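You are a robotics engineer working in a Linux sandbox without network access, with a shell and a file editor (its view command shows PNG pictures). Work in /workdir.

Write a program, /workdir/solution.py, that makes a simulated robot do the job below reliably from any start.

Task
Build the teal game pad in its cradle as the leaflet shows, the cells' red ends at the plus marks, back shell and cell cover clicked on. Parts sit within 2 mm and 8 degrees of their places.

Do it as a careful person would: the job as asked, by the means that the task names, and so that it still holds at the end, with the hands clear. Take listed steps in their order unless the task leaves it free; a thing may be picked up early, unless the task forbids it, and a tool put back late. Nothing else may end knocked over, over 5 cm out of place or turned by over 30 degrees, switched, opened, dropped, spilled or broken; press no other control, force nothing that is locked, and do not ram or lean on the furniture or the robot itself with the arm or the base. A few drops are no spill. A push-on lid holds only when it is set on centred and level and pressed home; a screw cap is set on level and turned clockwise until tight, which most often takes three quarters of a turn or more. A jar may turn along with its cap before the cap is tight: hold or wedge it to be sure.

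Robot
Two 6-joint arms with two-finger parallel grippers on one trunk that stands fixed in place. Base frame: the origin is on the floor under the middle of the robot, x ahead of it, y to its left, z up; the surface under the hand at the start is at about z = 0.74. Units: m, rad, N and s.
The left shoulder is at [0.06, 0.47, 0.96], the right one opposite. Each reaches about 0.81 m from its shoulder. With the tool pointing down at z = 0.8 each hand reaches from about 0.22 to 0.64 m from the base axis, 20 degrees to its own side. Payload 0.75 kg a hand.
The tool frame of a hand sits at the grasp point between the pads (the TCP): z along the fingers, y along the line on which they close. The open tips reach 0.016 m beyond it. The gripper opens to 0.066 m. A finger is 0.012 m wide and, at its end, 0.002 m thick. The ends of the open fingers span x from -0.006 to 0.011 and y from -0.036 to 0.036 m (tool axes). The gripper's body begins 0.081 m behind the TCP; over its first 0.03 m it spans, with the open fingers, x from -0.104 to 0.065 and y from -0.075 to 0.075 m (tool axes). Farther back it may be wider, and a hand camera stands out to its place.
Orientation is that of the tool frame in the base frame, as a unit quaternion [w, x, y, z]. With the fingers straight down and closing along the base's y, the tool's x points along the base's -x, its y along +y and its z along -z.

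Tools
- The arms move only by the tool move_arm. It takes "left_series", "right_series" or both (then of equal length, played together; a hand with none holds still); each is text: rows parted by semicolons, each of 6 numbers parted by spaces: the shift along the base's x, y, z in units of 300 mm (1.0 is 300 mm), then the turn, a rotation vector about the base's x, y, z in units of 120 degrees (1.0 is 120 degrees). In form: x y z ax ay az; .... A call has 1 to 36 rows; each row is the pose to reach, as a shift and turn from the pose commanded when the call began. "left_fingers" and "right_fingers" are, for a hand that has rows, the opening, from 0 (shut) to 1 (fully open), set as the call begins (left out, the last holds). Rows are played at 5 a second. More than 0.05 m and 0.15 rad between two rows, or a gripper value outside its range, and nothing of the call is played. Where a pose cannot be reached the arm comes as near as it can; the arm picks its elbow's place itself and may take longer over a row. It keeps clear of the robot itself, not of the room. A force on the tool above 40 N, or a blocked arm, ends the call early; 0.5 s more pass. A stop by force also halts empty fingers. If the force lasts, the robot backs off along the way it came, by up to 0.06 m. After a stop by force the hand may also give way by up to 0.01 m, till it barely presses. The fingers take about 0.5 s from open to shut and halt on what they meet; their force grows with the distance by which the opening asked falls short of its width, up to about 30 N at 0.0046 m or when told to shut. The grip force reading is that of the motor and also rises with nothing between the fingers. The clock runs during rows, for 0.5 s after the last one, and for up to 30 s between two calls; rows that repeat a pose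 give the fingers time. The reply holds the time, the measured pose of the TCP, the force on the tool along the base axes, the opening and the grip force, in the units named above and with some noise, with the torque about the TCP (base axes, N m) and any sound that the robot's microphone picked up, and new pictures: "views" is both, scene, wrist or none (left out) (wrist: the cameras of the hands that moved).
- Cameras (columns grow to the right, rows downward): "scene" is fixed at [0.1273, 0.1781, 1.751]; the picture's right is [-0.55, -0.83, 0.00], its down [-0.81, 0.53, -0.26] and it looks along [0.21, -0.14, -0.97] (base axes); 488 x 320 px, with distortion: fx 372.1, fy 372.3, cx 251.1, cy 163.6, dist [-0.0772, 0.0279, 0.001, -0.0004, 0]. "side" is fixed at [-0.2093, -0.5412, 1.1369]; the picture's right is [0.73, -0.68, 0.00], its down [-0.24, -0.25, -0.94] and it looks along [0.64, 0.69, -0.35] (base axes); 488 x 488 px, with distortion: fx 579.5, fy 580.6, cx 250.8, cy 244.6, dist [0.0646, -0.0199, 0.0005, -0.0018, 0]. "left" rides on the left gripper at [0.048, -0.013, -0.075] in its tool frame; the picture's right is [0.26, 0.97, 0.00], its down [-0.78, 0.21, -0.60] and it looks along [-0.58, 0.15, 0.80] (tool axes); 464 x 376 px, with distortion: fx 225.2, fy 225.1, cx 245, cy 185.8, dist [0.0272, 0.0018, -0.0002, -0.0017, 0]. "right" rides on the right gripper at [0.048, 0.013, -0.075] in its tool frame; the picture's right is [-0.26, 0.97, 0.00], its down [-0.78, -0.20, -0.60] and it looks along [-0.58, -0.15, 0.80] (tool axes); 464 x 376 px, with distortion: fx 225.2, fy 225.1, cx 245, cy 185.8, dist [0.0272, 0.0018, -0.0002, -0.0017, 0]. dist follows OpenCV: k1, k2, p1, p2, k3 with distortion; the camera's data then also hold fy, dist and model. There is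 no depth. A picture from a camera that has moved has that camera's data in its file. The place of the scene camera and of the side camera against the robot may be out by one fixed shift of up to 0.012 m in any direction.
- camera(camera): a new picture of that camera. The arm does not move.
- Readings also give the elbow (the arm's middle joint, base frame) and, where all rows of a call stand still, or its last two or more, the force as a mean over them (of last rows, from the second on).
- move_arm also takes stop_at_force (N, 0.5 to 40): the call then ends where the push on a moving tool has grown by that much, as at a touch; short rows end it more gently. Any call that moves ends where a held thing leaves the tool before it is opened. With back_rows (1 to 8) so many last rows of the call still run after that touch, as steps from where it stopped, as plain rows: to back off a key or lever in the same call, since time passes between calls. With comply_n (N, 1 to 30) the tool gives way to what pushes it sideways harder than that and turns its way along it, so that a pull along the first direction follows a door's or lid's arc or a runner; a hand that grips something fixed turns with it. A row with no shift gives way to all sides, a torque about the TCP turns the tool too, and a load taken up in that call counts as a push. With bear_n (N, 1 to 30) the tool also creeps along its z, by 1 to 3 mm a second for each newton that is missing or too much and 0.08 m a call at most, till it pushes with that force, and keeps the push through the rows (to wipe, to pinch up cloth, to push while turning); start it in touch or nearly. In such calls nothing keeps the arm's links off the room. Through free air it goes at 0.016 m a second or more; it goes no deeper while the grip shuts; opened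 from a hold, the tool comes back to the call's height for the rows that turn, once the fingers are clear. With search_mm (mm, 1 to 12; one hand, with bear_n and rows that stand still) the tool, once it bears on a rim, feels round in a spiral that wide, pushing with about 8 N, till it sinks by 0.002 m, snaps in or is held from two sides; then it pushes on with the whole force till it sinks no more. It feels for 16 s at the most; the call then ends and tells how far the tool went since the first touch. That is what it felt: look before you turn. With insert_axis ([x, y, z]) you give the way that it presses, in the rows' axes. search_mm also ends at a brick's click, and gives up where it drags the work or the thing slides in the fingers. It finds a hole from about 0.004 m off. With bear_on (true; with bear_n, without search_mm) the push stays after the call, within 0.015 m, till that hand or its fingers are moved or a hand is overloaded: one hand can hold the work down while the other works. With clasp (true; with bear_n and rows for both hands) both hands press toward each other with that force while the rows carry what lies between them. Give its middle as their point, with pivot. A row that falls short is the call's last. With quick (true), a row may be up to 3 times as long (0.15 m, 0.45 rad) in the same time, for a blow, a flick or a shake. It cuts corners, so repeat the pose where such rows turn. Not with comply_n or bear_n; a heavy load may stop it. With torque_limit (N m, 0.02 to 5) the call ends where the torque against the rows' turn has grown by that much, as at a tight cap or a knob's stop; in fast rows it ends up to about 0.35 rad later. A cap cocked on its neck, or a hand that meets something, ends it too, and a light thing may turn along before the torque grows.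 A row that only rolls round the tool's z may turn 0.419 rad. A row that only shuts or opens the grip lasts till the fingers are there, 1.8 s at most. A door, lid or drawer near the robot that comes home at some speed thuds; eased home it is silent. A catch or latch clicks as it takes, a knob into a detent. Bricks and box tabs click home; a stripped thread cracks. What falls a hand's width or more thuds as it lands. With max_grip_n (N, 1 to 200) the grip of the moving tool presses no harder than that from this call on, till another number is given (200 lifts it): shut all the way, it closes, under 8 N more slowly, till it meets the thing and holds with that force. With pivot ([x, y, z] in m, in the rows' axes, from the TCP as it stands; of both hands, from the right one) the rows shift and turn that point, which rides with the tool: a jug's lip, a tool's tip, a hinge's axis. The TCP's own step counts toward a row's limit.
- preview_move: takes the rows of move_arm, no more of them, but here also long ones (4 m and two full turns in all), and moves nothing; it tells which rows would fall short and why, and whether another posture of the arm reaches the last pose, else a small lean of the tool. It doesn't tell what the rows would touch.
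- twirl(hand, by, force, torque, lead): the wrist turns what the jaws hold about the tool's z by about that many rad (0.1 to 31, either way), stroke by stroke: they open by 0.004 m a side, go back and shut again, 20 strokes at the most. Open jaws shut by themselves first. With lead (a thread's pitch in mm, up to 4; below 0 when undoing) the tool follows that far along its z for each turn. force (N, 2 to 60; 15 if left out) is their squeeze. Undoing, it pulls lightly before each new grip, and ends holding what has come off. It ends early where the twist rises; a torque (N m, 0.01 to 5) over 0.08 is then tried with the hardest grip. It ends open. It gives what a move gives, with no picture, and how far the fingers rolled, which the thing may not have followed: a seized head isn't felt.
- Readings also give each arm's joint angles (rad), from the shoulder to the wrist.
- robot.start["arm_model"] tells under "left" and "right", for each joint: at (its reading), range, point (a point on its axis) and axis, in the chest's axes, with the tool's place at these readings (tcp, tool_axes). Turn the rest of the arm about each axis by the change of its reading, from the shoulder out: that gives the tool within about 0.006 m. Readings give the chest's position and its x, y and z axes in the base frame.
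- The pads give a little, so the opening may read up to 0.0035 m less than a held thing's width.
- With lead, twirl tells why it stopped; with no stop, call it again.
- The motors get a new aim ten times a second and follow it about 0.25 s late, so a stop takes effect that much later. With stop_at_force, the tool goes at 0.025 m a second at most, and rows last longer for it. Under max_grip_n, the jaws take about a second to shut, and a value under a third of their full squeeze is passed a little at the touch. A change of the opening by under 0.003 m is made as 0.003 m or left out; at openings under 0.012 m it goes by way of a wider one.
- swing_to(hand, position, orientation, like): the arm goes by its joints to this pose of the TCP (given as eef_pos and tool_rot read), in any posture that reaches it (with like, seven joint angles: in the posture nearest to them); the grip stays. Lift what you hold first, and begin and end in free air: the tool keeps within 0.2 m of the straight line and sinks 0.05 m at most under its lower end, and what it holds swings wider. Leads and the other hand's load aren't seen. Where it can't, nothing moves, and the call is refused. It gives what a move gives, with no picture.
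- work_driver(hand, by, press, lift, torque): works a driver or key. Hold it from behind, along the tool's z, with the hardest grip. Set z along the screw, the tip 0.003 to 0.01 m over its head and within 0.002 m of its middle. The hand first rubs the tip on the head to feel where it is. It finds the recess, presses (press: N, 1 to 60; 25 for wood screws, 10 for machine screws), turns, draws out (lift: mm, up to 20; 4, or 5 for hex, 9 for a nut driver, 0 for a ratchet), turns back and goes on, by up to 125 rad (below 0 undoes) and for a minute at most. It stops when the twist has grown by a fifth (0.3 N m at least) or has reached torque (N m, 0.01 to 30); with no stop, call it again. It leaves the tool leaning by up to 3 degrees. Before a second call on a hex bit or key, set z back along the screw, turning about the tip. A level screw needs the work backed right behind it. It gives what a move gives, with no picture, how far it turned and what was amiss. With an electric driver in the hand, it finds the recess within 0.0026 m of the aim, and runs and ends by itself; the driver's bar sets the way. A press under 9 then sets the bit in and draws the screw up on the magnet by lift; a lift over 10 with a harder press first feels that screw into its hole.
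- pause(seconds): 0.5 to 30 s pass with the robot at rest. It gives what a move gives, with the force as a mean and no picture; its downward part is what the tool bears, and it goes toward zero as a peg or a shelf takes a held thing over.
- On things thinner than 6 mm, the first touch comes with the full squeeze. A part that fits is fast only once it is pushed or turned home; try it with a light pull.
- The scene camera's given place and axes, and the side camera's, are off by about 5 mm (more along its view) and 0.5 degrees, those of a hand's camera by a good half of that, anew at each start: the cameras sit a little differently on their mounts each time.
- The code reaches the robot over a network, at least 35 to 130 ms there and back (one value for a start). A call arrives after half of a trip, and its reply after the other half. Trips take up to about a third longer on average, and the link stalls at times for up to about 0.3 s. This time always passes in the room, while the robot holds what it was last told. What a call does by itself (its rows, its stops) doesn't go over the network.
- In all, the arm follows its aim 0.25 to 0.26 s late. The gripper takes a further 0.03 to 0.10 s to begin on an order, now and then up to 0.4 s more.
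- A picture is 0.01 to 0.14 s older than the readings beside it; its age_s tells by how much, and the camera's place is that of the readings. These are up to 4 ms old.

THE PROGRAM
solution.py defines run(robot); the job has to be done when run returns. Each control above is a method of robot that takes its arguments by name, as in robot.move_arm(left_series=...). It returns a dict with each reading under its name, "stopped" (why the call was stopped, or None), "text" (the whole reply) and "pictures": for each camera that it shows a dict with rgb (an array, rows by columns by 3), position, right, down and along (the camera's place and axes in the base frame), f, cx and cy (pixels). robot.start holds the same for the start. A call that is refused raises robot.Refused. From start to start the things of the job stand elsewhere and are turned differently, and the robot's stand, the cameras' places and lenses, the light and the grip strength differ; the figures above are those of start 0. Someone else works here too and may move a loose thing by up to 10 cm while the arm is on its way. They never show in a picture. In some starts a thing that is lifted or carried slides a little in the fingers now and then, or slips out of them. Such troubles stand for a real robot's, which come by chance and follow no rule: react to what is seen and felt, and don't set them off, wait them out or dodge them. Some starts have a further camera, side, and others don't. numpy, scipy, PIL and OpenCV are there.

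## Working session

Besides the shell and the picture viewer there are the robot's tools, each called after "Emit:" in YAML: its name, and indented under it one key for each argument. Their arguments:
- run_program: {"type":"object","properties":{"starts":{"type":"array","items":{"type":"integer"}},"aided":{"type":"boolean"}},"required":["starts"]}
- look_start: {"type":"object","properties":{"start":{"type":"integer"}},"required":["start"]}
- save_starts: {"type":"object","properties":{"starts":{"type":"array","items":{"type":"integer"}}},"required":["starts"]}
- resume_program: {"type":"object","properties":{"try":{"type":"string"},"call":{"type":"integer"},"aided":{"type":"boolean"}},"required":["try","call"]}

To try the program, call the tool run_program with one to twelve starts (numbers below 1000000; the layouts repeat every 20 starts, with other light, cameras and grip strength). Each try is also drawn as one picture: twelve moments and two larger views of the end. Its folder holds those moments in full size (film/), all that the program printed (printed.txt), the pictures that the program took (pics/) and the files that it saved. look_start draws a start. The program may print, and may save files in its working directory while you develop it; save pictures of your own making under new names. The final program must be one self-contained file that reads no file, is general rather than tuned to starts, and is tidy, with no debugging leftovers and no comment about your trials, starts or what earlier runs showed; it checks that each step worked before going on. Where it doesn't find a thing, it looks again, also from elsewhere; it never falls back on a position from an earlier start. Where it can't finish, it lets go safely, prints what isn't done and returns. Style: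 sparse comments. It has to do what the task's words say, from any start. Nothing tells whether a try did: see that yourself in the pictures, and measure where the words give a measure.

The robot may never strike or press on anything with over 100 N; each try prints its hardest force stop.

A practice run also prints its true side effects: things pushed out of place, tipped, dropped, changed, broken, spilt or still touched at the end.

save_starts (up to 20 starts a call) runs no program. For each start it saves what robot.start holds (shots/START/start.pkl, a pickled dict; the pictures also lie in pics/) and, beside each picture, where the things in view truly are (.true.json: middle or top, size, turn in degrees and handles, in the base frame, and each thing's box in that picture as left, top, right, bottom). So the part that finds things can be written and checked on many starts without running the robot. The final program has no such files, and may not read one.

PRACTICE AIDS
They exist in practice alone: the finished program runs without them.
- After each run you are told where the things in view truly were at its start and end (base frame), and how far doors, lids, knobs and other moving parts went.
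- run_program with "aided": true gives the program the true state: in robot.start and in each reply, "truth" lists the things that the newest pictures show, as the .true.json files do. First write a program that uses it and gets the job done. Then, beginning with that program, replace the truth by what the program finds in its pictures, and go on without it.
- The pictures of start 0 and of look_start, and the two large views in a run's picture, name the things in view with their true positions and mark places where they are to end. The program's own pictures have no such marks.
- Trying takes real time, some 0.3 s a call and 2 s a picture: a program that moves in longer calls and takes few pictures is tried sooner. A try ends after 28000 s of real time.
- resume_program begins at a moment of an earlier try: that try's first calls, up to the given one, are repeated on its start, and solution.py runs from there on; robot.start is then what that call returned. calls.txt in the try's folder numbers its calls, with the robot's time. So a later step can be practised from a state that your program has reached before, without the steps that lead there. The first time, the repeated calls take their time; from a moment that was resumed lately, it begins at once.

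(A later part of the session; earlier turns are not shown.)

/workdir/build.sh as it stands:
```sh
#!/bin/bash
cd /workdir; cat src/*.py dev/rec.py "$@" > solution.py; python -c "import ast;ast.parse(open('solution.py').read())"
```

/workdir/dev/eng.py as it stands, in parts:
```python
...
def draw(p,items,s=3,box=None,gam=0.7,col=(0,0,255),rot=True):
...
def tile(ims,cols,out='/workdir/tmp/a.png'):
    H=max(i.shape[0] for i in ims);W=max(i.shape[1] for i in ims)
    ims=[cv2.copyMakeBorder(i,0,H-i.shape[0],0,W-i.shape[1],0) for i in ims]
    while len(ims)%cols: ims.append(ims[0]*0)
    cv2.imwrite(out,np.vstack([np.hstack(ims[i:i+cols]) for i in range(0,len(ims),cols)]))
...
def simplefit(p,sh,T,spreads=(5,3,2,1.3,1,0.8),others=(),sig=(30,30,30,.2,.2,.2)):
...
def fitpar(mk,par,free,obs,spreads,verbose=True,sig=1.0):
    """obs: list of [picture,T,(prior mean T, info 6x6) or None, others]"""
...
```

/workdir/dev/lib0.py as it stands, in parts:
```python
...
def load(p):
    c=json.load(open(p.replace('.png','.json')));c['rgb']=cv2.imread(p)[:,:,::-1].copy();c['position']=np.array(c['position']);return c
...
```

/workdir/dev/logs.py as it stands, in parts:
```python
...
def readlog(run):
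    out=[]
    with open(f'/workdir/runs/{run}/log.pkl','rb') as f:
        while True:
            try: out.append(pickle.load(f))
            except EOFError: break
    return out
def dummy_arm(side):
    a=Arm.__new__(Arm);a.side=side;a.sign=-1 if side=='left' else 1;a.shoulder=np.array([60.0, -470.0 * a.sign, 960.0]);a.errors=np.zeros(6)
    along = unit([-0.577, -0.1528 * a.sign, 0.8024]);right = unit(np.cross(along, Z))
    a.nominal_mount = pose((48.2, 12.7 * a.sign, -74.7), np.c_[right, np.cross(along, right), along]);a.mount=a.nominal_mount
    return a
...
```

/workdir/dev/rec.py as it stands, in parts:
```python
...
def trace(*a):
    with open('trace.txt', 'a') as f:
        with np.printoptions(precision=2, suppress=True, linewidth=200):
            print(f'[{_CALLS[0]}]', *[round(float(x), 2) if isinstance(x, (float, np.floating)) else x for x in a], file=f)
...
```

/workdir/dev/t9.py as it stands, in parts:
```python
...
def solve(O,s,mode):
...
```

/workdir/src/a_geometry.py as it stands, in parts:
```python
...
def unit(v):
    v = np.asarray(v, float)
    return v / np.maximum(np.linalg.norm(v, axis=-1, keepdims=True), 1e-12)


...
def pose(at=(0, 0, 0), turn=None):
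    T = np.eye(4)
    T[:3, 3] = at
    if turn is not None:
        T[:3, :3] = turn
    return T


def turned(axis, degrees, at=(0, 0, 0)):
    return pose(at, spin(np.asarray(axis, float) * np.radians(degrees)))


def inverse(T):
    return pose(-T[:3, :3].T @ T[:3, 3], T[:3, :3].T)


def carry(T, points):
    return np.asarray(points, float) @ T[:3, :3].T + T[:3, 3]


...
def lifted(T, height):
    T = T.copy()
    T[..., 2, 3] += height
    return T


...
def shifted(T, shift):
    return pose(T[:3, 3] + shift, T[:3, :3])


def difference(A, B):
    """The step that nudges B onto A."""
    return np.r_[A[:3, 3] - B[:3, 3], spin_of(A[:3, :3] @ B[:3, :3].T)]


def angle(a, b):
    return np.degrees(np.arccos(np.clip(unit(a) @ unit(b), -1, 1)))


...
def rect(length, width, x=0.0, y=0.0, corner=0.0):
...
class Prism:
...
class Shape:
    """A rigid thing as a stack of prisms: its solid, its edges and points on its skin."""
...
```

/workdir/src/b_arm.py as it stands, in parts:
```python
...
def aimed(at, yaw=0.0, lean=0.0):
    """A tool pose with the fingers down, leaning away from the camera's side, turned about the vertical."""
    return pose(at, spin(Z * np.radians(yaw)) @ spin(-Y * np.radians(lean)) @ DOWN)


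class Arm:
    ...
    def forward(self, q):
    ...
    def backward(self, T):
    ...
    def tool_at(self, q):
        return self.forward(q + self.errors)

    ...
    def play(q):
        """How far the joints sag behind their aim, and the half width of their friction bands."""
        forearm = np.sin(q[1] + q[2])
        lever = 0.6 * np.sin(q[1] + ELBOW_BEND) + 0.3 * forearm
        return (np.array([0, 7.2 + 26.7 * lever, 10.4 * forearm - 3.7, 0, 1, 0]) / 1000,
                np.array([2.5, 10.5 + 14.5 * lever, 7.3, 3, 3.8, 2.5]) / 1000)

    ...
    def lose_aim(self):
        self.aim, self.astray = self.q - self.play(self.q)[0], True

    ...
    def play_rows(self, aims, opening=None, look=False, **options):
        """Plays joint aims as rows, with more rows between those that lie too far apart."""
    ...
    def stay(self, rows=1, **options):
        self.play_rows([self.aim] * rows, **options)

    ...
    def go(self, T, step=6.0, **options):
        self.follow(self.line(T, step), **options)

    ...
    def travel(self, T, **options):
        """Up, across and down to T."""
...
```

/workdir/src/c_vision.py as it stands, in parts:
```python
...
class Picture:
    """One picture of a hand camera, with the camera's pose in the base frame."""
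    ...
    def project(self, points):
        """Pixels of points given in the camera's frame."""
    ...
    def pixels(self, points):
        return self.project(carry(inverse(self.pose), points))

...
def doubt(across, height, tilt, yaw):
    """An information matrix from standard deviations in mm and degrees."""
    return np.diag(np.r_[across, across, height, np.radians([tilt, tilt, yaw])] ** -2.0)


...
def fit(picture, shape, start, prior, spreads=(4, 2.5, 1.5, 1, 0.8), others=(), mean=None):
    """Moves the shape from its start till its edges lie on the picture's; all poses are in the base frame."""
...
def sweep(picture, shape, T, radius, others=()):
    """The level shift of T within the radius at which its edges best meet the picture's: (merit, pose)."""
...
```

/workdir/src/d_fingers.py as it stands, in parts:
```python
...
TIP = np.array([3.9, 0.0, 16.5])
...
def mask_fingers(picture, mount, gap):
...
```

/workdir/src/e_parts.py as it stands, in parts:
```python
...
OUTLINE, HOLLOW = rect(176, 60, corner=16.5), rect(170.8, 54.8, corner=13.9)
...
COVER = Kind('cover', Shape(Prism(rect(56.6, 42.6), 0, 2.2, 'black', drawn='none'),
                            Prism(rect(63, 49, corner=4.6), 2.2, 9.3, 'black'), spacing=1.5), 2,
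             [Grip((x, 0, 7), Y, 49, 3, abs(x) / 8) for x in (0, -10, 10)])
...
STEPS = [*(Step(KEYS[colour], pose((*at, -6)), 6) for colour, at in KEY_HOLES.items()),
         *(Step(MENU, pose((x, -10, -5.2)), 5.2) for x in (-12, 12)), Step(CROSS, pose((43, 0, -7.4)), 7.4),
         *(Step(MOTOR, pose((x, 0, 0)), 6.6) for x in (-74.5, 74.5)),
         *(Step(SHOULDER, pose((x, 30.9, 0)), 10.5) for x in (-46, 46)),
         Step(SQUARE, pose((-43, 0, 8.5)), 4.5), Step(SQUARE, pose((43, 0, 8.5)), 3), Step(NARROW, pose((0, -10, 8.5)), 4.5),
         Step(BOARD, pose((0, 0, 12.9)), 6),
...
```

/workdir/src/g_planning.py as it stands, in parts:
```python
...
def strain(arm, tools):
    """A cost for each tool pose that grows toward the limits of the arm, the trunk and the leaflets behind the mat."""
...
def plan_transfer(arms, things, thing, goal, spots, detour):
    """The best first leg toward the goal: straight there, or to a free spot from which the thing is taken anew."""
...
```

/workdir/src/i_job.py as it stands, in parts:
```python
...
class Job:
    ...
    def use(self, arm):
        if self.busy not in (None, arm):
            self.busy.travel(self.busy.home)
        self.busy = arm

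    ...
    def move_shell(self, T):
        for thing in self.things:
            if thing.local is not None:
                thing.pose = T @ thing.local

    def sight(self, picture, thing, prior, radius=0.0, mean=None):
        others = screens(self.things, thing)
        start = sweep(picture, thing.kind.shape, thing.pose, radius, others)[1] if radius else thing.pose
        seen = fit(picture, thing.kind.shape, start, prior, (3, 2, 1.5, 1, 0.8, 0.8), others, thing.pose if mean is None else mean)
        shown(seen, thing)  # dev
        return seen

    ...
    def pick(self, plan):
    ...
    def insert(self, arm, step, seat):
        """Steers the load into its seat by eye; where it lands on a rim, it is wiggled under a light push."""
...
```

View /workdir/tmp/a.png

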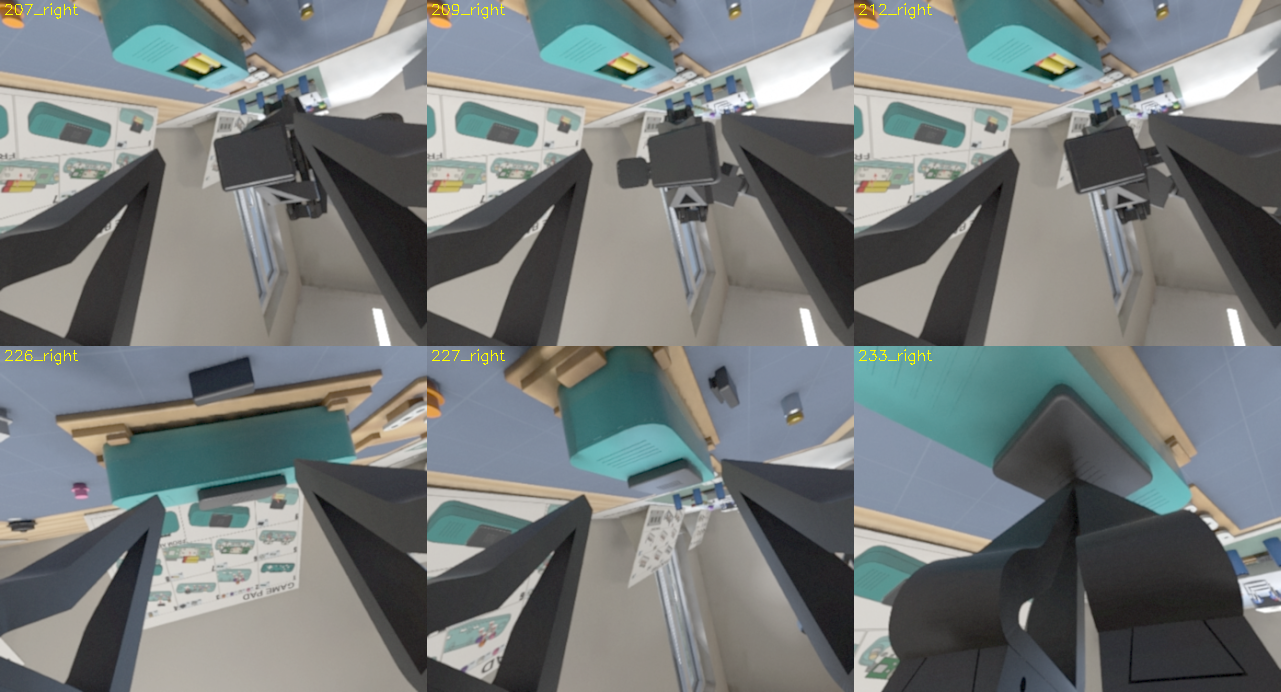

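```bash
cd /workdir && python - <<'E'
import cv2,numpy as np
def g(n,c,h,s,gam=.45,rot=1):
    im=cv2.imread(f'/workdir/runs/015_start212/pics/{n}_right.png')[c[1]-h[1]:c[1]+h[1],c[0]-h[0]:c[0]+h[0]]
    return cv2.resize((255*(im/255.)**gam).astype(np.uint8),None,fx=s,fy=s,interpolation=cv2.INTER_CUBIC)[::-1,::-1]
a=np.hstack([g(207,(277,172),(52,48),4),g(209,(278,168),(52,48),4),g(212,(274,168),(52,48),4)])
b=np.hstack([g(226,(262,150),(62,40),5),g(227,(255,135),(62,40),5)])
b=cv2.copyMakeBorder(b,0,0,0,a.shape[1]-b.shape[1],0)
cv2.imwrite('/workdir/tmp/a.png',np.vstack([a,b]))
E
```

```text
(no output)
```

View /workdir/tmp/a.png

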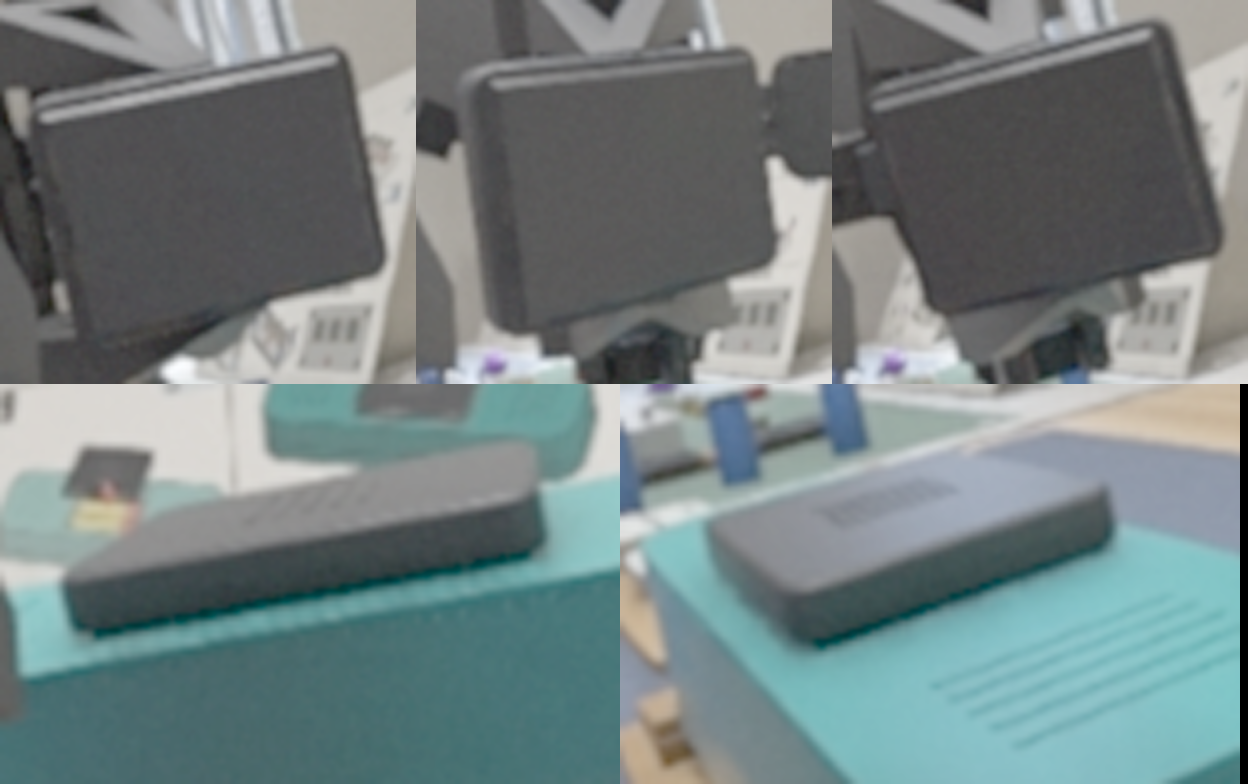

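```bash
cd /workdir && cat >> dev/logs.py <<'E'
def logpic(run,call,side,L=None,mount=None,camera=None,gap=None):
    c=[l for l in L if l['what']=='call' and l['call']==call][0]
    s=dict(c['reply']['pictures'][side]);n=sum(1 for l in L if l['what']=='call' and l['call']<=call and side in (l['reply'].get('pictures') or {}))
    files=sorted(glob.glob(f'/workdir/runs/{run}/pics/*_{side}.png'),key=lambda f:int(f.split('/')[-1].split('_')[0]))
    n-=0 if side in (L[0]['reply'].get('pictures') or {}) else 1
    s['rgb']=cv2.imread(files[n])[:,:,::-1].copy()
    p=Picture(s);p.gap=1000*c['reply'][side+'_finger_gap']
    if camera is not None: p.pose=camera
    if mount is not None: mask_fingers(p,mount,p.gap)
    return p
def arms_of(run):
    st=pickle.load(open(sorted(glob.glob(f'/workdir/runs/{run}/states/*.pkl'))[0],'rb'));A={k:dummy_arm(k) for k in('left','right')}
    for a,(d,_) in zip(A.values(),st['arms']): a.mount,a.errors,a.mat=d['mount'],d['errors'],d['mat']
    return A
def posed(run,call,L,A):
    c=[l for l in L if l['what']=='call' and l['call']==call][0];side=next(iter(c['reply']['pictures']));a=A[side]
    p=logpic(run,call,side,L,a.mount);p.arm=a;p.q=a.backward(p.read@inverse(a.nominal_mount));p.pose=a.tool_at(p.q)@a.mount;p.call=call
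    return p
E
cat > dev/t43.py <<'E'
exec(open('/workdir/dev/logs.py').read())
run='015_start212';L=readlog(run);A=arms_of(run);ims=[]
def mk(p): return Shape(Prism(rect(p['pl'],p['pw'],p['px'],p['py']),0,p['ph'],'black'),Prism(rect(p['L'],p['W'],corner=p['c']),p['ph'],p['ph']+p['H'],'black'))
par=dict(pl=56.6,pw=42.6,px=0,py=0,ph=2.4,L=63,W=49,c=4.6,H=7);obs=[]
for l in L:
    if l['what']=='under':
        p=posed(run,l['call'],L,A);p.masked[:]=0;T=inverse(p.pose)@l['cover']
        T=max((simplefit(p,mk(par),shifted(T,(x,y,0)),sig=(5,5,5,.05,.05,.05)) for x in(-4,0,4) for y in(-4,0,4)),key=lambda r:r[1])[0];obs.append([p,T])
par=fitpar(mk,par,['pl','pw','px','py','ph'],obs,(2,1.5,1,1,.8,.8))
for p,T in obs:
    u=p.project(T[:3,3]);ims.append(draw(p,[(mk(par),T)],4,np.r_[u-52,u+52],gam=.45))
b=[l for l in L if l['what']=='sight' and l['kind']=='back shell'][-1]['pose']
WHOLE=Shape(Prism(OUTLINE,-12.9,21.6,'teal',drawn='all'),Prism(OUTLINE,21.6,24,'teal'))
for c in (185,186):
    p=posed(run,c,L,A);C=b@pose((0,0,21.8))
    g=fit(p,WHOLE,sweep(p,WHOLE,b,4)[1],doubt(3,3,1,1),others=[(COVER.shape,C)])
    h=fit(p,COVER.shape,g.pose@pose((0,0,23.5)),doubt(.7,3,2,2),(2,1.5,1,.8))
    print(c,g.support,h.support,difference(inverse(g.pose)@h.pose,pose((0,0,21.8)))*[1,1,1,57,57,57],g.pose[:3,3])
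    u=p.pixels(h.pose[:3,3]);ims.append(draw(p,[(COVER.shape,inverse(p.pose)@h.pose),(WHOLE,inverse(p.pose)@g.pose)],3.5,np.r_[u-59,u+59],gam=.45))
tile(ims,3)
E
python dev/t43.py
```

```text
2 0.545 0.24 | 1.5 0.583 0.17 | 1 0.599 0.16 | 1 0.607 0.11 | 0.8 0.612 0.07 | 0.8 0.607 0.05 | 
 {'pl': 57.211, 'pw': 41.908, 'px': 0.121, 'py': -0.106, 'ph': 2.788, 'L': 63, 'W': 49, 'c': 4.6, 'H': 7}
sd {'pl': 0.14, 'pw': 0.11, 'px': 0.1, 'py': 0.07, 'ph': 0.16}
185 0.7551680396304897 0.7193832111732856 [ 1.08  0.13  1.94  1.15 -0.2   0.54] [473.32  -1.99 764.74]
186 0.5093009739164864 0.6643602640660162 [ 0.26  0.41  1.28  1.61  1.48 -0.41] [476.31  -6.47 766.32]
```

View /workdir/tmp/a.png

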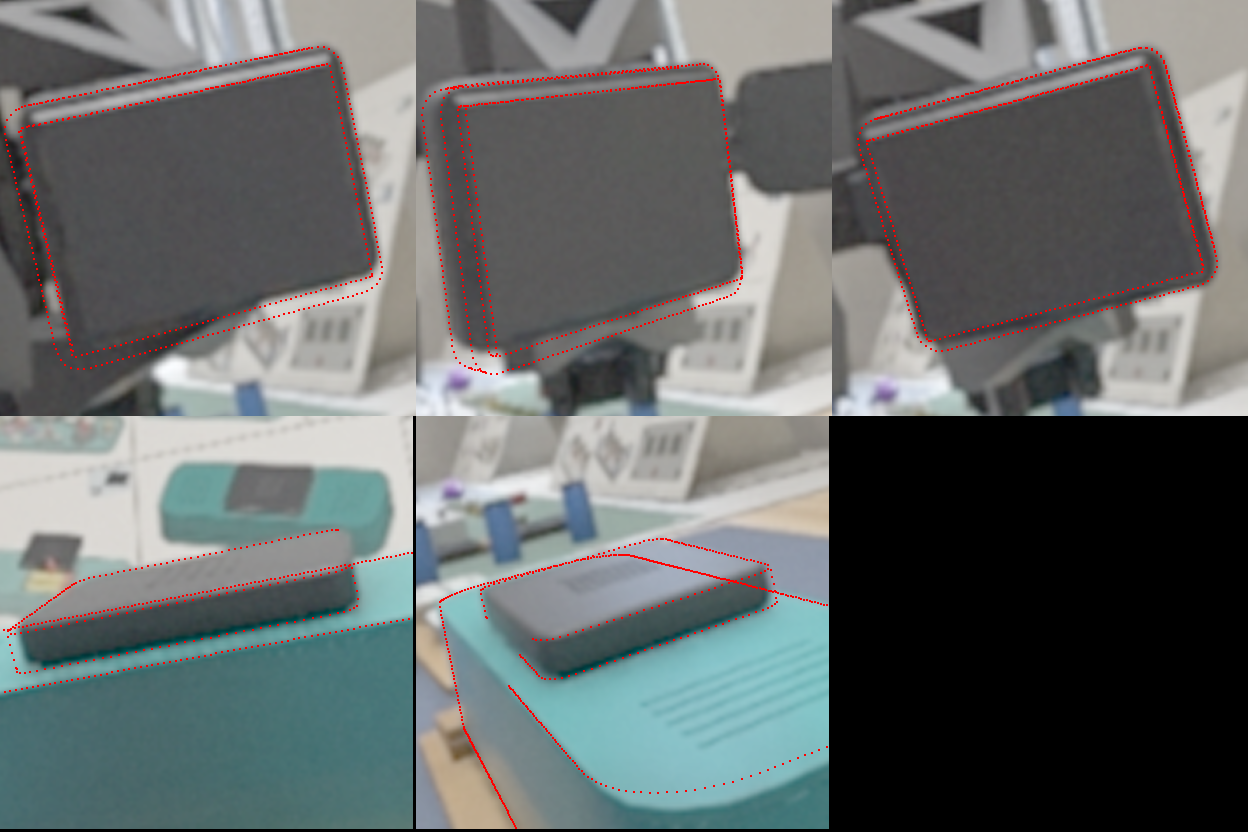

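```bash
cd /workdir && tail -8 runs/015_start212/calls.txt; cat > dev/x5.py <<'E'

def build(self):
    step = STEPS[-1]
    thing = [t for t in self.things if t.kind is COVER][0]
    left, right = self.arms
    def heard(arm): return arm.reply.get('heard')
    def push(arm, at, gap, yaw, lean, n, **o):
        self.use(arm)
        top = carry(self.front.pose, (*at, 44))
        T = aimed(top, yaw, lean) @ pose(-TIP)
        arm.travel(lifted(T, 25), look=True, opening=gap)
        arm.go(lifted(T, 10), 3, look=True); arm.go(lifted(T, 3), 2, look=True)
        h = None
        for k in range(2):
            try: arm.stay(n, bear_n=30, insert_axis=[0, 0, -1], look=True, **o)
            except Setback: pass
            h = h or heard(arm)
            trace('push', at, gap, difference(arm.tool, T) * [1, 1, 1, 57, 57, 57], arm.force, arm.reply.get(arm.side + '_mean force'))
            if h or o: break
        arm.lose_aim(); arm.travel(lifted(T, 40), look=True)
        seen = self.sight(arm.picture, thing, doubt(3, 4, 3, 3), 2); trace('cover', seen.support, difference(inverse(self.front.pose) @ seen.pose, thing.local) * [1, 1, 1, 57, 57, 57])
        return h
    if push(right, (0, 0), 36, 0, 0, 20): return
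    if push(left, (0, 0), 24, -90, 0, 20): return
    if push(right, (0, 0), 36, 0, 0, 20, search_mm=4): return
    self.use(left)
    for turn in (180, 0):
        thing.step = thing.local = None
        plan = plan_transfer([left], self.things, thing, self.front.pose @ step.seat, lambda: [], 99)
        self.pick(plan)
        seat = inverse(self.front.pose) @ plan.pick @ inverse(plan.grasp)
        seat = min((step.seat @ S for S in COVER.symmetries), key=lambda U: angle(U[:3, 0], (turned(Z, turn) @ seat)[:3, 0]))
        trace('strain', strain(left, (self.front.pose @ seat @ plan.grasp)[None]))
        if not np.isfinite(strain(left, (self.front.pose @ seat @ plan.grasp)[None])[0]): seat = seat @ turned(Z, 180)
        self.insert(left, step, seat)
        try: left.stay(20, bear_n=25, insert_axis=[0, 0, -1], look=True, search_mm=4)
        except Setback: pass
        trace('search', left.reply['text'][-600:])
        h = heard(left); left.lose_aim()
        left.stay(4, opening=60); left.load = None; left.travel(lifted(left.tool, 40), look=True)
        thing.step, thing.local = step, seat; self.move_shell(self.front.pose)
        if h or push(left, (0, 0), 24, -90, 0, 20): return
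Job.build = build
E
./build.sh dev/x5.py; ls runs/015_start212/states
```

```text
184 541.1 s move_arm
185 544.7 s move_arm
186 552.3 s move_arm
187 558.5 s move_arm
188 560.3 s move_arm
189 563.3 s move_arm
190 566.3 s move_arm
191 569.3 s move_arm
186.pkl
```

Emit:
resume_program:
  try: "015_start212"
  call: 186

```text
start 212: the program crashed; ended at 560 s after 2 calls; force stops 0; side effects: none; picture: runs/016_start212/film.png
truly, at the start (base frame, m): orange round key middle [0.552, -0.122, 0.747], turned 112.0 degrees; purple round key middle [0.486, -0.323, 0.747], turned -114.0 degrees; white round key middle [0.383, -0.101, 0.747], turned 108.0 degrees; pink round key middle [0.546, -0.158, 0.747], turned 25.0 degrees; cross key middle [0.67, -0.314, 0.749], turned 80.0 degrees; menu key middle [0.338, -0.076, 0.747], turned -150.0 degrees; menu key middle [0.425, -0.128, 0.747], turned 118.0 degrees; shoulder key middle [0.418, -0.012, 0.747], turned 100.0 degrees; rumble motor middle [0.366, 0.058, 0.752], turned -141.0 degrees; shoulder key middle [0.536, -0.329, 0.747], turned -120.0 degrees; rumble motor middle [0.338, -0.15, 0.752], turned -26.0 degrees; square contact pad middle [0.472, 0.272, 0.756], turned -87.0 degrees; square contact pad middle [0.476, 0.206, 0.756], turned -87.0 degrees; narrow contact pad middle [0.478, 0.154, 0.756], turned 3.0 degrees; circuit board middle [0.302, 0.209, 0.746], turned 103.0 degrees; pad cell middle [0.311, 0.06, 0.747], turned -152.0 degrees
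truly, at the end (base frame, m): orange round key middle [0.552, -0.122, 0.747], turned 112.0 degrees; purple round key middle [0.486, -0.323, 0.747], turned -114.0 degrees; white round key middle [0.383, -0.101, 0.747], turned 108.0 degrees; pink round key middle [0.546, -0.158, 0.747], turned 25.0 degrees; cross key middle [0.67, -0.314, 0.749], turned 80.0 degrees; menu key middle [0.338, -0.076, 0.747], turned -150.0 degrees; menu key middle [0.425, -0.128, 0.747], turned 118.0 degrees; shoulder key middle [0.418, -0.012, 0.747], turned 100.0 degrees; rumble motor middle [0.366, 0.058, 0.752], turned -141.0 degrees; shoulder key middle [0.536, -0.329, 0.747], turned -120.0 degrees; rumble motor middle [0.338, -0.15, 0.752], turned -26.0 degrees; square contact pad middle [0.472, 0.272, 0.756], turned -87.0 degrees; square contact pad middle [0.476, 0.206, 0.756], turned -87.0 degrees; narrow contact pad middle [0.478, 0.154, 0.756], turned 3.0 degrees; circuit board middle [0.474, -0.005, 0.774], turned -90.0 degrees; pad cell middle [0.462, -0.005, 0.778], turned -91.0 degrees
Traceback (most recent call last):
  File "solution.py", line 1714, in run
    job.build()
    ~~~~~~~~~^^
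  File "solution.py", line 1800, in build
    if push(right, (0, 0), 36, 0, 0, 20): return
       ~~~~^^^^^^^^^^^^^^^^^^^^^^^^^^^^^
  File "solution.py", line 1789, in push
    arm.go(lifted(T, 10), 3, look=True); arm.go(lifted(T, 3), 2, look=True)
    ~~~~~~^^^^^^^^^^^^^^^^^^^^^^^^^^^^^
  File "solution.py", line 414, in go
    self.follow(self.line(T, step), **options)
    ~~~~~~~~~~~^^^^^^^^^^^^^^^^^^^^^^^^^^^^^^^
  File "solution.py", line 383, in follow
    self.play_rows(aims + aims[-1:] * rest, **options)
    ~~~~~~~~~~~~~~^^^^^^^^^^^^^^^^^^^^^^^^^^^^^^^^^^^^
  File "solution.py", line 378, in play_rows
    raise Setback(f"the {self.side} arm stopped: {self.reply['stopped'] or 'out of reach'}")
<run_path>.Setback: the right arm stopped: out of reach
```

```bash
cd /workdir; grep -vE "held|   base|   see" runs/016_start212/trace.txt | cut -c1-260
```

```text
[186] restored ../015_start212/states/186.pkl
[188] {'right hand out of reach, approached as far as the arm can': 'row 1 (row 1: joint 2 at its end (1 is at the shoulder); short by 0.014 m and 0.0 rad)'}
[188] stopped None ['row 1 (row 1: joint 2 at its end (1 is at the shoulder); short by 0.014 m and 0.0 rad)']
```

```bash
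cd /workdir && sed -i 's/push(right, (0, 0), 36, 0, 0,/push(right, (0, 0), 30, 48, 24,/g; s/push(left, (0, 0), 24, -90, 0,/push(left, (0, 0), 20, -48, 24,/g' dev/x5.py && ./build.sh dev/x5.py
```

```text
(no output)
```

Emit:
resume_program:
  try: "015_start212"
  call: 186

```text
start 212: the program ran to its end; ended at 572 s after 8 calls; force stops 1, the hardest at 40 N; side effects: none; picture: runs/017_start212/film.png
truly, at the start (base frame, m): orange round key middle [0.552, -0.122, 0.747], turned 112.0 degrees; purple round key middle [0.486, -0.323, 0.747], turned -114.0 degrees; white round key middle [0.383, -0.101, 0.747], turned 108.0 degrees; pink round key middle [0.546, -0.158, 0.747], turned 25.0 degrees; cross key middle [0.67, -0.314, 0.749], turned 80.0 degrees; menu key middle [0.338, -0.076, 0.747], turned -150.0 degrees; menu key middle [0.425, -0.128, 0.747], turned 118.0 degrees; shoulder key middle [0.418, -0.012, 0.747], turned 100.0 degrees; rumble motor middle [0.366, 0.058, 0.752], turned -141.0 degrees; shoulder key middle [0.536, -0.329, 0.747], turned -120.0 degrees; rumble motor middle [0.338, -0.15, 0.752], turned -26.0 degrees; square contact pad middle [0.472, 0.272, 0.756], turned -87.0 degrees; square contact pad middle [0.476, 0.206, 0.756], turned -87.0 degrees; narrow contact pad middle [0.478, 0.154, 0.756], turned 3.0 degrees; circuit board middle [0.302, 0.209, 0.746], turned 103.0 degrees; pad cell middle [0.311, 0.06, 0.747], turned -152.0 degrees
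truly, at the end (base frame, m): orange round key middle [0.552, -0.122, 0.747], turned 112.0 degrees; purple round key middle [0.486, -0.323, 0.747], turned -114.0 degrees; white round key middle [0.383, -0.101, 0.747], turned 108.0 degrees; pink round key middle [0.546, -0.158, 0.747], turned 25.0 degrees; cross key middle [0.67, -0.314, 0.749], turned 80.0 degrees; menu key middle [0.338, -0.076, 0.747], turned -150.0 degrees; menu key middle [0.425, -0.128, 0.747], turned 118.0 degrees; shoulder key middle [0.418, -0.012, 0.747], turned 100.0 degrees; rumble motor middle [0.366, 0.058, 0.752], turned -141.0 degrees; shoulder key middle [0.536, -0.329, 0.747], turned -120.0 degrees; rumble motor middle [0.338, -0.15, 0.752], turned -26.0 degrees; square contact pad middle [0.472, 0.272, 0.756], turned -87.0 degrees; square contact pad middle [0.476, 0.206, 0.756], turned -87.0 degrees; narrow contact pad middle [0.478, 0.154, 0.756], turned 3.0 degrees; back shell middle [0.476, -0.005, 0.777], turned 90.0 degrees; cell cover middle [0.476, -0.005, 0.793], turned -90.0 degrees
Not done: []
real 18 cpu 1 sim 571.8
```

```bash
cd /workdir; grep -vE "held|   base|   see" runs/017_start212/trace.txt | cut -c1-260
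```

```text
[186] restored ../015_start212/states/186.pkl
[190] {'stopped': 'stopped in row 13 (right hand): the force on the tool passed its limit at 40 N (the readings are from after the stop); the commanded pose is now the measured one', 'heard': 'snap', 'stopped in row 13 (right hand)': 'the force on the tool pas
[190] stopped stopped in row 13 (right hand): the force on the tool passed its limit at 40 N (the readings are from after the stop); the commanded pose is now the measured one []
[190] push (0, 0) 30 [ 7.52  9.6   1.28  3.   -2.41 -0.14] [-2.3 -2.3  3.2] [-6.65, -7.35, 18.95]
[193] cover 0.78 [-1.55 -0.55 -0.23 -1.72  1.62  0.87]
```

```bash
cd /workdir
cat > dev/t44.py <<'E'
exec(open('/workdir/dev/logs.py').read())
D=[]
for run in ('014_start201','014_start212','014_start218','014_start41','013_start46'):
    L=readlog(run);last=None
    for l in L:
        if l['what']=='call': last=l
        if l['what']=='follow' and l['seen']:
            a=dummy_arm(l['side']);r=last['reply'];F=np.array(r[a.side+'_force']);M=np.array(r[a.side+'_ft_torque'])
            q=l['q'];here=a.forward(q);J=np.array([difference(T,here) for T in a.forward(q+1e-5*np.eye(6))]).T*1e5
            tau=J.T@np.r_[F/1000,M];D.append(np.r_[tau,(l['aim']-q+a.play(q)[0])*1000,l['free'],F,np.linalg.solve(J,l['drift'])*1000])
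D=np.array(D);print(D.shape)
for j in range(6):
  for name,x in (('aim',D[:,6+j]),('raw',D[:,6+j]-D[:,16+j])):
    y=D[:,j];k=np.polyfit(x,y,1);r=y-np.polyval(k,x);k2=np.polyfit(y,x,1)
    print(j,name,'Nm/rad',round(k[0]*1000,1),'inv',round(1000/k2[0],1),'off',round(k[1],2),'res',r.std().round(2),'sd tau',y.std().round(2),'free tau range',np.percentile(y[D[:,12]>0],(3,97)).round(2),'contact',np.percentile(y[D[:,12]==0],(3,97)).round(2))
E
python dev/t44.py
```

```text
(699, 22)
0 aim Nm/rad -26.9 inv -999.8 off 0.01 res 0.47 sd tau 0.47 free tau range [-0.82  0.96] contact [-1.23  0.73]
0 raw Nm/rad -5.4 inv -904.4 off 0.01 res 0.47 sd tau 0.47 free tau range [-0.82  0.96] contact [-1.23  0.73]
1 aim Nm/rad -20.8 inv -176.3 off 0.14 res 1.09 sd tau 1.16 free tau range [-1.31  1.35] contact [-5.46  2.07]
1 raw Nm/rad -15.9 inv -190.6 off 0.06 res 1.11 sd tau 1.16 free tau range [-1.31  1.35] contact [-5.46  2.07]
2 aim Nm/rad -72.9 inv -316.3 off 0.33 res 1.39 sd tau 1.58 free tau range [-2.08  2.48] contact [-3.33  2.28]
2 raw Nm/rad -16.9 inv -313.3 off 0.35 res 1.54 sd tau 1.58 free tau range [-2.08  2.48] contact [-3.33  2.28]
3 aim Nm/rad -2.6 inv -237.5 off -0.01 res 0.15 sd tau 0.15 free tau range [-0.26  0.28] contact [-0.29  0.29]
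3 raw Nm/rad 0.3 inv 156.3 off -0.01 res 0.15 sd tau 0.15 free tau range [-0.26  0.28] contact [-0.29  0.29]
4 aim Nm/rad -8.9 inv -1828.7 off 0.29 res 1.08 sd tau 1.08 free tau range [-1.49  1.95] contact [-1.53  2.44]
4 raw Nm/rad -2.5 inv -931.0 off 0.28 res 1.08 sd tau 1.08 free tau range [-1.49  1.95] contact [-1.53  2.44]
5 aim Nm/rad -1.0 inv -17.9 off -0.0 res 0.03 sd tau 0.03 free tau range [-0.06  0.05] contact [-0.05  0.06]
5 raw Nm/rad -0.1 inv -22.3 off -0.0 res 0.03 sd tau 0.03 free tau range [-0.06  0.05] contact [-0.05  0.06]
```

```bash
cd /workdir && cat > dev/x6.py <<'E'

KP = np.array([43, 265, 227, 10.4, 37, 10.4]) * 1000
def jac(arm, q):
    here = arm.forward(q)
    return np.array([difference(T @ pose(TIP), here @ pose(TIP)) for T in arm.forward(q + 1e-5 * np.eye(6))]).T * 1e5
def build(self):
    left, right = self.arms
    arm = right
    top = carry(self.front.pose, (0, 0, 44))
    T = aimed(top, 48, 24) @ pose(-TIP)
    arm.travel(lifted(T, 25), look=True, opening=30)
    arm.go(lifted(T, 10), 3, look=True); arm.go(lifted(T, 4), 2, look=True); arm.go(lifted(T, 0.5), 1, look=True, free=False)
    base, T0, q0 = arm.aim.copy(), arm.tool, arm.q.copy()
    out = unit((top - arm.shoulder) * (1, 1, 0)); A = np.c_[out, np.cross(Z, out), Z]
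    J = jac(arm, q0)
    def to(F, extra=0):
        aim = base + J[:3].T @ (A @ F) / KP + extra
        start = arm.aim.copy()
        arm.play_rows([start + (aim - start) * k / 6 for k in range(1, 7)] + [aim] * 4, look=True)
        d = difference(arm.tool @ pose(TIP), T0 @ pose(TIP))
        trace('F', np.array(F), 'moved', d[:3] @ A, d[3:] @ A * 57, 'read', np.array(arm.reply['right_mean force']) @ A, 'dq', (arm.q - q0) * 1000, 'aim-q', (arm.aim - arm.q) * 1000)
    for F in ((0, 0, -4), (0, 0, -8), (0, .5, -8), (0, 1, -8), (0, 2, -8), (0, 0, -8), (0, -1, -8), (0, -2, -8), (0, 0, -8), (0, 0, -14), (0, 0, -20), (0, 0, -24), (0, 0, -28), (0, 0, -32), (0, 0, -36)):
        try: to(F)
        except Setback: break
        if arm.reply.get('heard'): break
    if not arm.astray: to((0, 0, -5))
    arm.travel(lifted(T, 40), look=True)
Job.build = build
E
./build.sh dev/x6.py
```

```text
(no output)
```

Emit:
resume_program:
  try: "015_start212"
  call: 186

```text
start 212: the program ran to its end; ended at 597 s after 17 calls; force stops 0; side effects: none; picture: runs/018_start212/film.png
truly, at the start (base frame, m): orange round key middle [0.552, -0.122, 0.747], turned 112.0 degrees; purple round key middle [0.486, -0.323, 0.747], turned -114.0 degrees; white round key middle [0.383, -0.101, 0.747], turned 108.0 degrees; pink round key middle [0.546, -0.158, 0.747], turned 25.0 degrees; cross key middle [0.67, -0.314, 0.749], turned 80.0 degrees; menu key middle [0.338, -0.076, 0.747], turned -150.0 degrees; menu key middle [0.425, -0.128, 0.747], turned 118.0 degrees; shoulder key middle [0.418, -0.012, 0.747], turned 100.0 degrees; rumble motor middle [0.366, 0.058, 0.752], turned -141.0 degrees; shoulder key middle [0.536, -0.329, 0.747], turned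 -120.0 degrees; rumble motor middle [0.338, -0.15, 0.752], turned -26.0 degrees; square contact pad middle [0.472, 0.272, 0.756], turned -87.0 degrees; square contact pad middle [0.476, 0.206, 0.756], turned -87.0 degrees; narrow contact pad middle [0.478, 0.154, 0.756], turned 3.0 degrees; circuit board middle [0.302, 0.209, 0.746], turned 103.0 degrees; pad cell middle [0.311, 0.06, 0.747], turned -152.0 degrees
truly, at the end (base frame, m): orange round key middle [0.552, -0.122, 0.747], turned 112.0 degrees; purple round key middle [0.486, -0.323, 0.747], turned -114.0 degrees; white round key middle [0.383, -0.101, 0.747], turned 108.0 degrees; pink round key middle [0.546, -0.158, 0.747], turned 25.0 degrees; cross key middle [0.67, -0.314, 0.749], turned 80.0 degrees; menu key middle [0.338, -0.076, 0.747], turned -150.0 degrees; menu key middle [0.425, -0.128, 0.747], turned 118.0 degrees; shoulder key middle [0.418, -0.012, 0.747], turned 100.0 degrees; rumble motor middle [0.366, 0.058, 0.752], turned -141.0 degrees; shoulder key middle [0.536, -0.329, 0.747], turned -120.0 degrees; rumble motor middle [0.338, -0.15, 0.752], turned -26.0 degrees; square contact pad middle [0.472, 0.272, 0.756], turned -87.0 degrees; square contact pad middle [0.476, 0.206, 0.756], turned -87.0 degrees; narrow contact pad middle [0.478, 0.154, 0.756], turned 3.0 degrees; back shell middle [0.474, -0.006, 0.777], turned 90.0 degrees; cell cover middle [0.474, -0.006, 0.793], turned -90.0 degrees
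Not done: []
real 47 cpu 1 sim 596.6
```

```bash
cd /workdir; grep -vE "held|   base|   see" runs/018_start212/trace.txt | cut -c1-260
```

```text
[186] restored ../015_start212/states/186.pkl
[191] F [ 0  0 -4] moved [ 1.96 -0.5  -0.41] [ 0.04 -0.62  0.03] read [ 3.01  0.19 10.22] dq [ -1.25   1.29   2.28   1.87 -14.45  -2.74] aim-q [-2.65  5.09  7.55  1.51  9.3  -2.75]
[192] F [ 0  0 -8] moved [ 0.26 -0.69 -0.44] [-0.01 -0.04  0.2 ] read [-3.04  0.94 10.63] dq [-1.71  1.23 -0.6   2.69 -1.36 -6.72] aim-q [-2.19 14.49 16.67 -1.23  4.47  1.19]
[193] F [ 0.   0.5 -8. ] moved [ 0.46 -0.38 -0.88] [ 0.05 -0.3  -0.02] read [ 5.84 -1.84 14.87] dq [ -0.98  -0.17   5.1    1.51 -10.18  -1.31] aim-q [ 4.27 15.9  10.98  7.56 13.4  -4.03]
[194] F [ 0  1 -8] moved [ 0.39  0.34 -0.56] [ 0.12 -0.12  0.21] read [-1.61 -3.02 10.43] dq [-0.72  0.98  0.75  5.33 -3.91 -7.  ] aim-q [11.2  14.75 15.35 11.35  7.25  1.85]
[195] F [ 0  2 -8] moved [ 0.33  0.96 -0.6 ] [ 0.3  -0.13  0.15] read [ 2.97 -6.98 13.27] dq [-0.58  0.7   1.5   8.82 -4.55 -7.11] aim-q [25.44 15.04 14.62 23.1   8.14  2.34]
[196] F [ 0  0 -8] moved [ 0.14  0.71 -0.56] [ 0.26 -0.36  0.08] read [ 7.18  0.6  14.27] dq [ -0.59  -2.53   8.86   7.21 -12.61  -5.16] aim-q [-3.31 18.25  7.21 -5.75 15.72 -0.37]
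[197] F [ 0 -1 -8] moved [-0.06 -0.34 -0.48] [-0.09 -0.13  0.07] read [-1.5   4.88 10.1 ] dq [-0.24 -0.93  4.25 -1.22 -5.66 -1.17] aim-q [-18.04  16.64  11.79 -12.56   8.52  -4.74]
[198] F [ 0 -2 -8] moved [-0.05 -3.98 -0.56] [-0.46 -0.07 -0.05] read [ 0.78  7.37 12.17] dq [-4.28 -0.04  2.51 -8.55 -3.7  -0.2 ] aim-q [-28.39  15.74  13.51 -20.45   6.32  -6.08]
[199] F [ 0  0 -8] moved [-0.67 -3.87 -0.69] [-0.17  0.1  -0.36] read [-4.52  0.11 11.32] dq [-5.05 -0.35  2.64 -4.78 -0.56  3.39] aim-q [ 1.15 16.07 13.43  6.24  3.67 -8.91]
[200] {'heard': 'snap'}
[200] F [  0   0 -14] moved [-1.28 -3.12 -1.57] [-0.03  0.06 -0.15] read [11.76 -0.31 16.3 ] dq [-5.14 -1.75  8.78  0.66 -6.04 -3.03] aim-q [ 1.24 31.47 16.66 -2.08 21.54 -2.56]
[201] F [ 0  0 -5] moved [-1.01 -2.86 -1.41] [ 0.05  0.14 -0.17] read [-6.88  0.19  9.1 ] dq [-5.16 -0.13  4.62  2.45 -2.09 -3.35] aim-q [ 1.25  8.84  6.77  0.45 -1.   -2.15]
```

```bash
cd /workdir
sed -i 's/^KP = .*/KP = np.array([170, 265, 227, 45, 37, 20]) * 1000/; s/    for F in ((0, 0, -4).*/    for F in ((0, 0, -6), (0, 0, -10), (0, 0, -14), (0, 0, -18), (0, 0, -22), (0, 0, -26), (0, 0, -30), (0, 0, -34)):/' dev/x6.py && ./build.sh dev/x6.py
```

```text
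(no output)
```

Emit:
resume_program:
  try: "015_start212"
  call: 186

```text
start 212: the program ran to its end; ended at 586 s after 13 calls; force stops 0; side effects: none; picture: runs/019_start212/film.png
truly, at the start (base frame, m): orange round key middle [0.552, -0.122, 0.747], turned 112.0 degrees; purple round key middle [0.486, -0.323, 0.747], turned -114.0 degrees; white round key middle [0.383, -0.101, 0.747], turned 108.0 degrees; pink round key middle [0.546, -0.158, 0.747], turned 25.0 degrees; cross key middle [0.67, -0.314, 0.749], turned 80.0 degrees; menu key middle [0.338, -0.076, 0.747], turned -150.0 degrees; menu key middle [0.425, -0.128, 0.747], turned 118.0 degrees; shoulder key middle [0.418, -0.012, 0.747], turned 100.0 degrees; rumble motor middle [0.366, 0.058, 0.752], turned -141.0 degrees; shoulder key middle [0.536, -0.329, 0.747], turned -120.0 degrees; rumble motor middle [0.338, -0.15, 0.752], turned -26.0 degrees; square contact pad middle [0.472, 0.272, 0.756], turned -87.0 degrees; square contact pad middle [0.476, 0.206, 0.756], turned -87.0 degrees; narrow contact pad middle [0.478, 0.154, 0.756], turned 3.0 degrees; circuit board middle [0.302, 0.209, 0.746], turned 103.0 degrees; pad cell middle [0.311, 0.06, 0.747], turned -152.0 degrees
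truly, at the end (base frame, m): orange round key middle [0.552, -0.122, 0.747], turned 112.0 degrees; purple round key middle [0.486, -0.323, 0.747], turned -114.0 degrees; white round key middle [0.383, -0.101, 0.747], turned 108.0 degrees; pink round key middle [0.546, -0.158, 0.747], turned 25.0 degrees; cross key middle [0.67, -0.314, 0.749], turned 80.0 degrees; menu key middle [0.338, -0.076, 0.747], turned -150.0 degrees; menu key middle [0.425, -0.128, 0.747], turned 118.0 degrees; shoulder key middle [0.418, -0.012, 0.747], turned 100.0 degrees; rumble motor middle [0.366, 0.058, 0.752], turned -141.0 degrees; shoulder key middle [0.536, -0.329, 0.747], turned -120.0 degrees; rumble motor middle [0.338, -0.15, 0.752], turned -26.0 degrees; square contact pad middle [0.472, 0.272, 0.756], turned -87.0 degrees; square contact pad middle [0.476, 0.206, 0.756], turned -87.0 degrees; narrow contact pad middle [0.478, 0.154, 0.756], turned 3.0 degrees; back shell middle [0.475, -0.005, 0.777], turned 90.0 degrees; cell cover middle [0.475, -0.005, 0.793], turned -90.0 degrees
Not done: []
real 38 cpu 1 sim 586.0
```

```bash
cd /workdir; grep -vE "held|   base|   see" runs/019_start212/trace.txt | cut -c1-260
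```

```text
[186] restored ../015_start212/states/186.pkl
[191] F [ 0  0 -6] moved [-0.01 -0.53 -0.42] [ 0.06 -0.    0.08] read [-0.11  0.25  9.5 ] dq [-1.62  0.56  0.42  3.26 -1.05 -4.69] aim-q [-2.51  3.81 10.35  1.71 -2.7  -2.  ]
[192] F [  0   0 -10] moved [-0.55 -0.62 -0.67] [0.09 0.1  0.1 ] read [-2.08  0.74 11.6 ] dq [-1.95 -0.02  1.92  4.09 -0.2  -5.68] aim-q [-2.17 13.75 15.12  0.44  4.77 -1.03]
[193] F [  0   0 -14] moved [-0.82 -0.52 -0.77] [0.03 0.11 0.21] read [ 6.85  0.71 17.06] dq [-1.73 -0.79  3.73  3.88 -1.07 -7.41] aim-q [-2.39 23.89 19.57  0.21 13.96  0.69]
[194] F [  0   0 -18] moved [-1.1  -0.32 -0.86] [-0.    0.17  0.22] read [ 9.39  0.63 18.92] dq [-1.16 -0.96  4.02  2.86 -0.   -6.72] aim-q [-2.96 33.43 25.55  0.79 21.22 -0.03]
[195] F [  0   0 -22] moved [-1.55 -0.42 -0.65] [-0.06  0.25  0.13] read [15.77  0.33 21.4 ] dq [-0.74 -2.18  5.25  0.42  1.31 -3.57] aim-q [-3.38 44.02 30.58  2.79 28.22 -3.2 ]
[196] {'heard': 'snap'}
[196] F [  0   0 -26] moved [-3.01 -0.63 -1.68] [-0.21  0.58  0.39] read [22.11  0.78 25.75] dq [-0.88 -2.54  7.95 -0.29  4.69 -8.37] aim-q [-3.25 53.75 34.14  3.06 33.16  1.58]
[197] F [ 0  0 -5] moved [-3.08 -0.36 -1.52] [0.01 0.71 0.11] read [-8.11  0.67  8.14] dq [-1.02 -1.55  4.81  1.98  9.13 -4.05] aim-q [ -3.1    3.58   4.4    3.11 -14.96  -2.63]
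```

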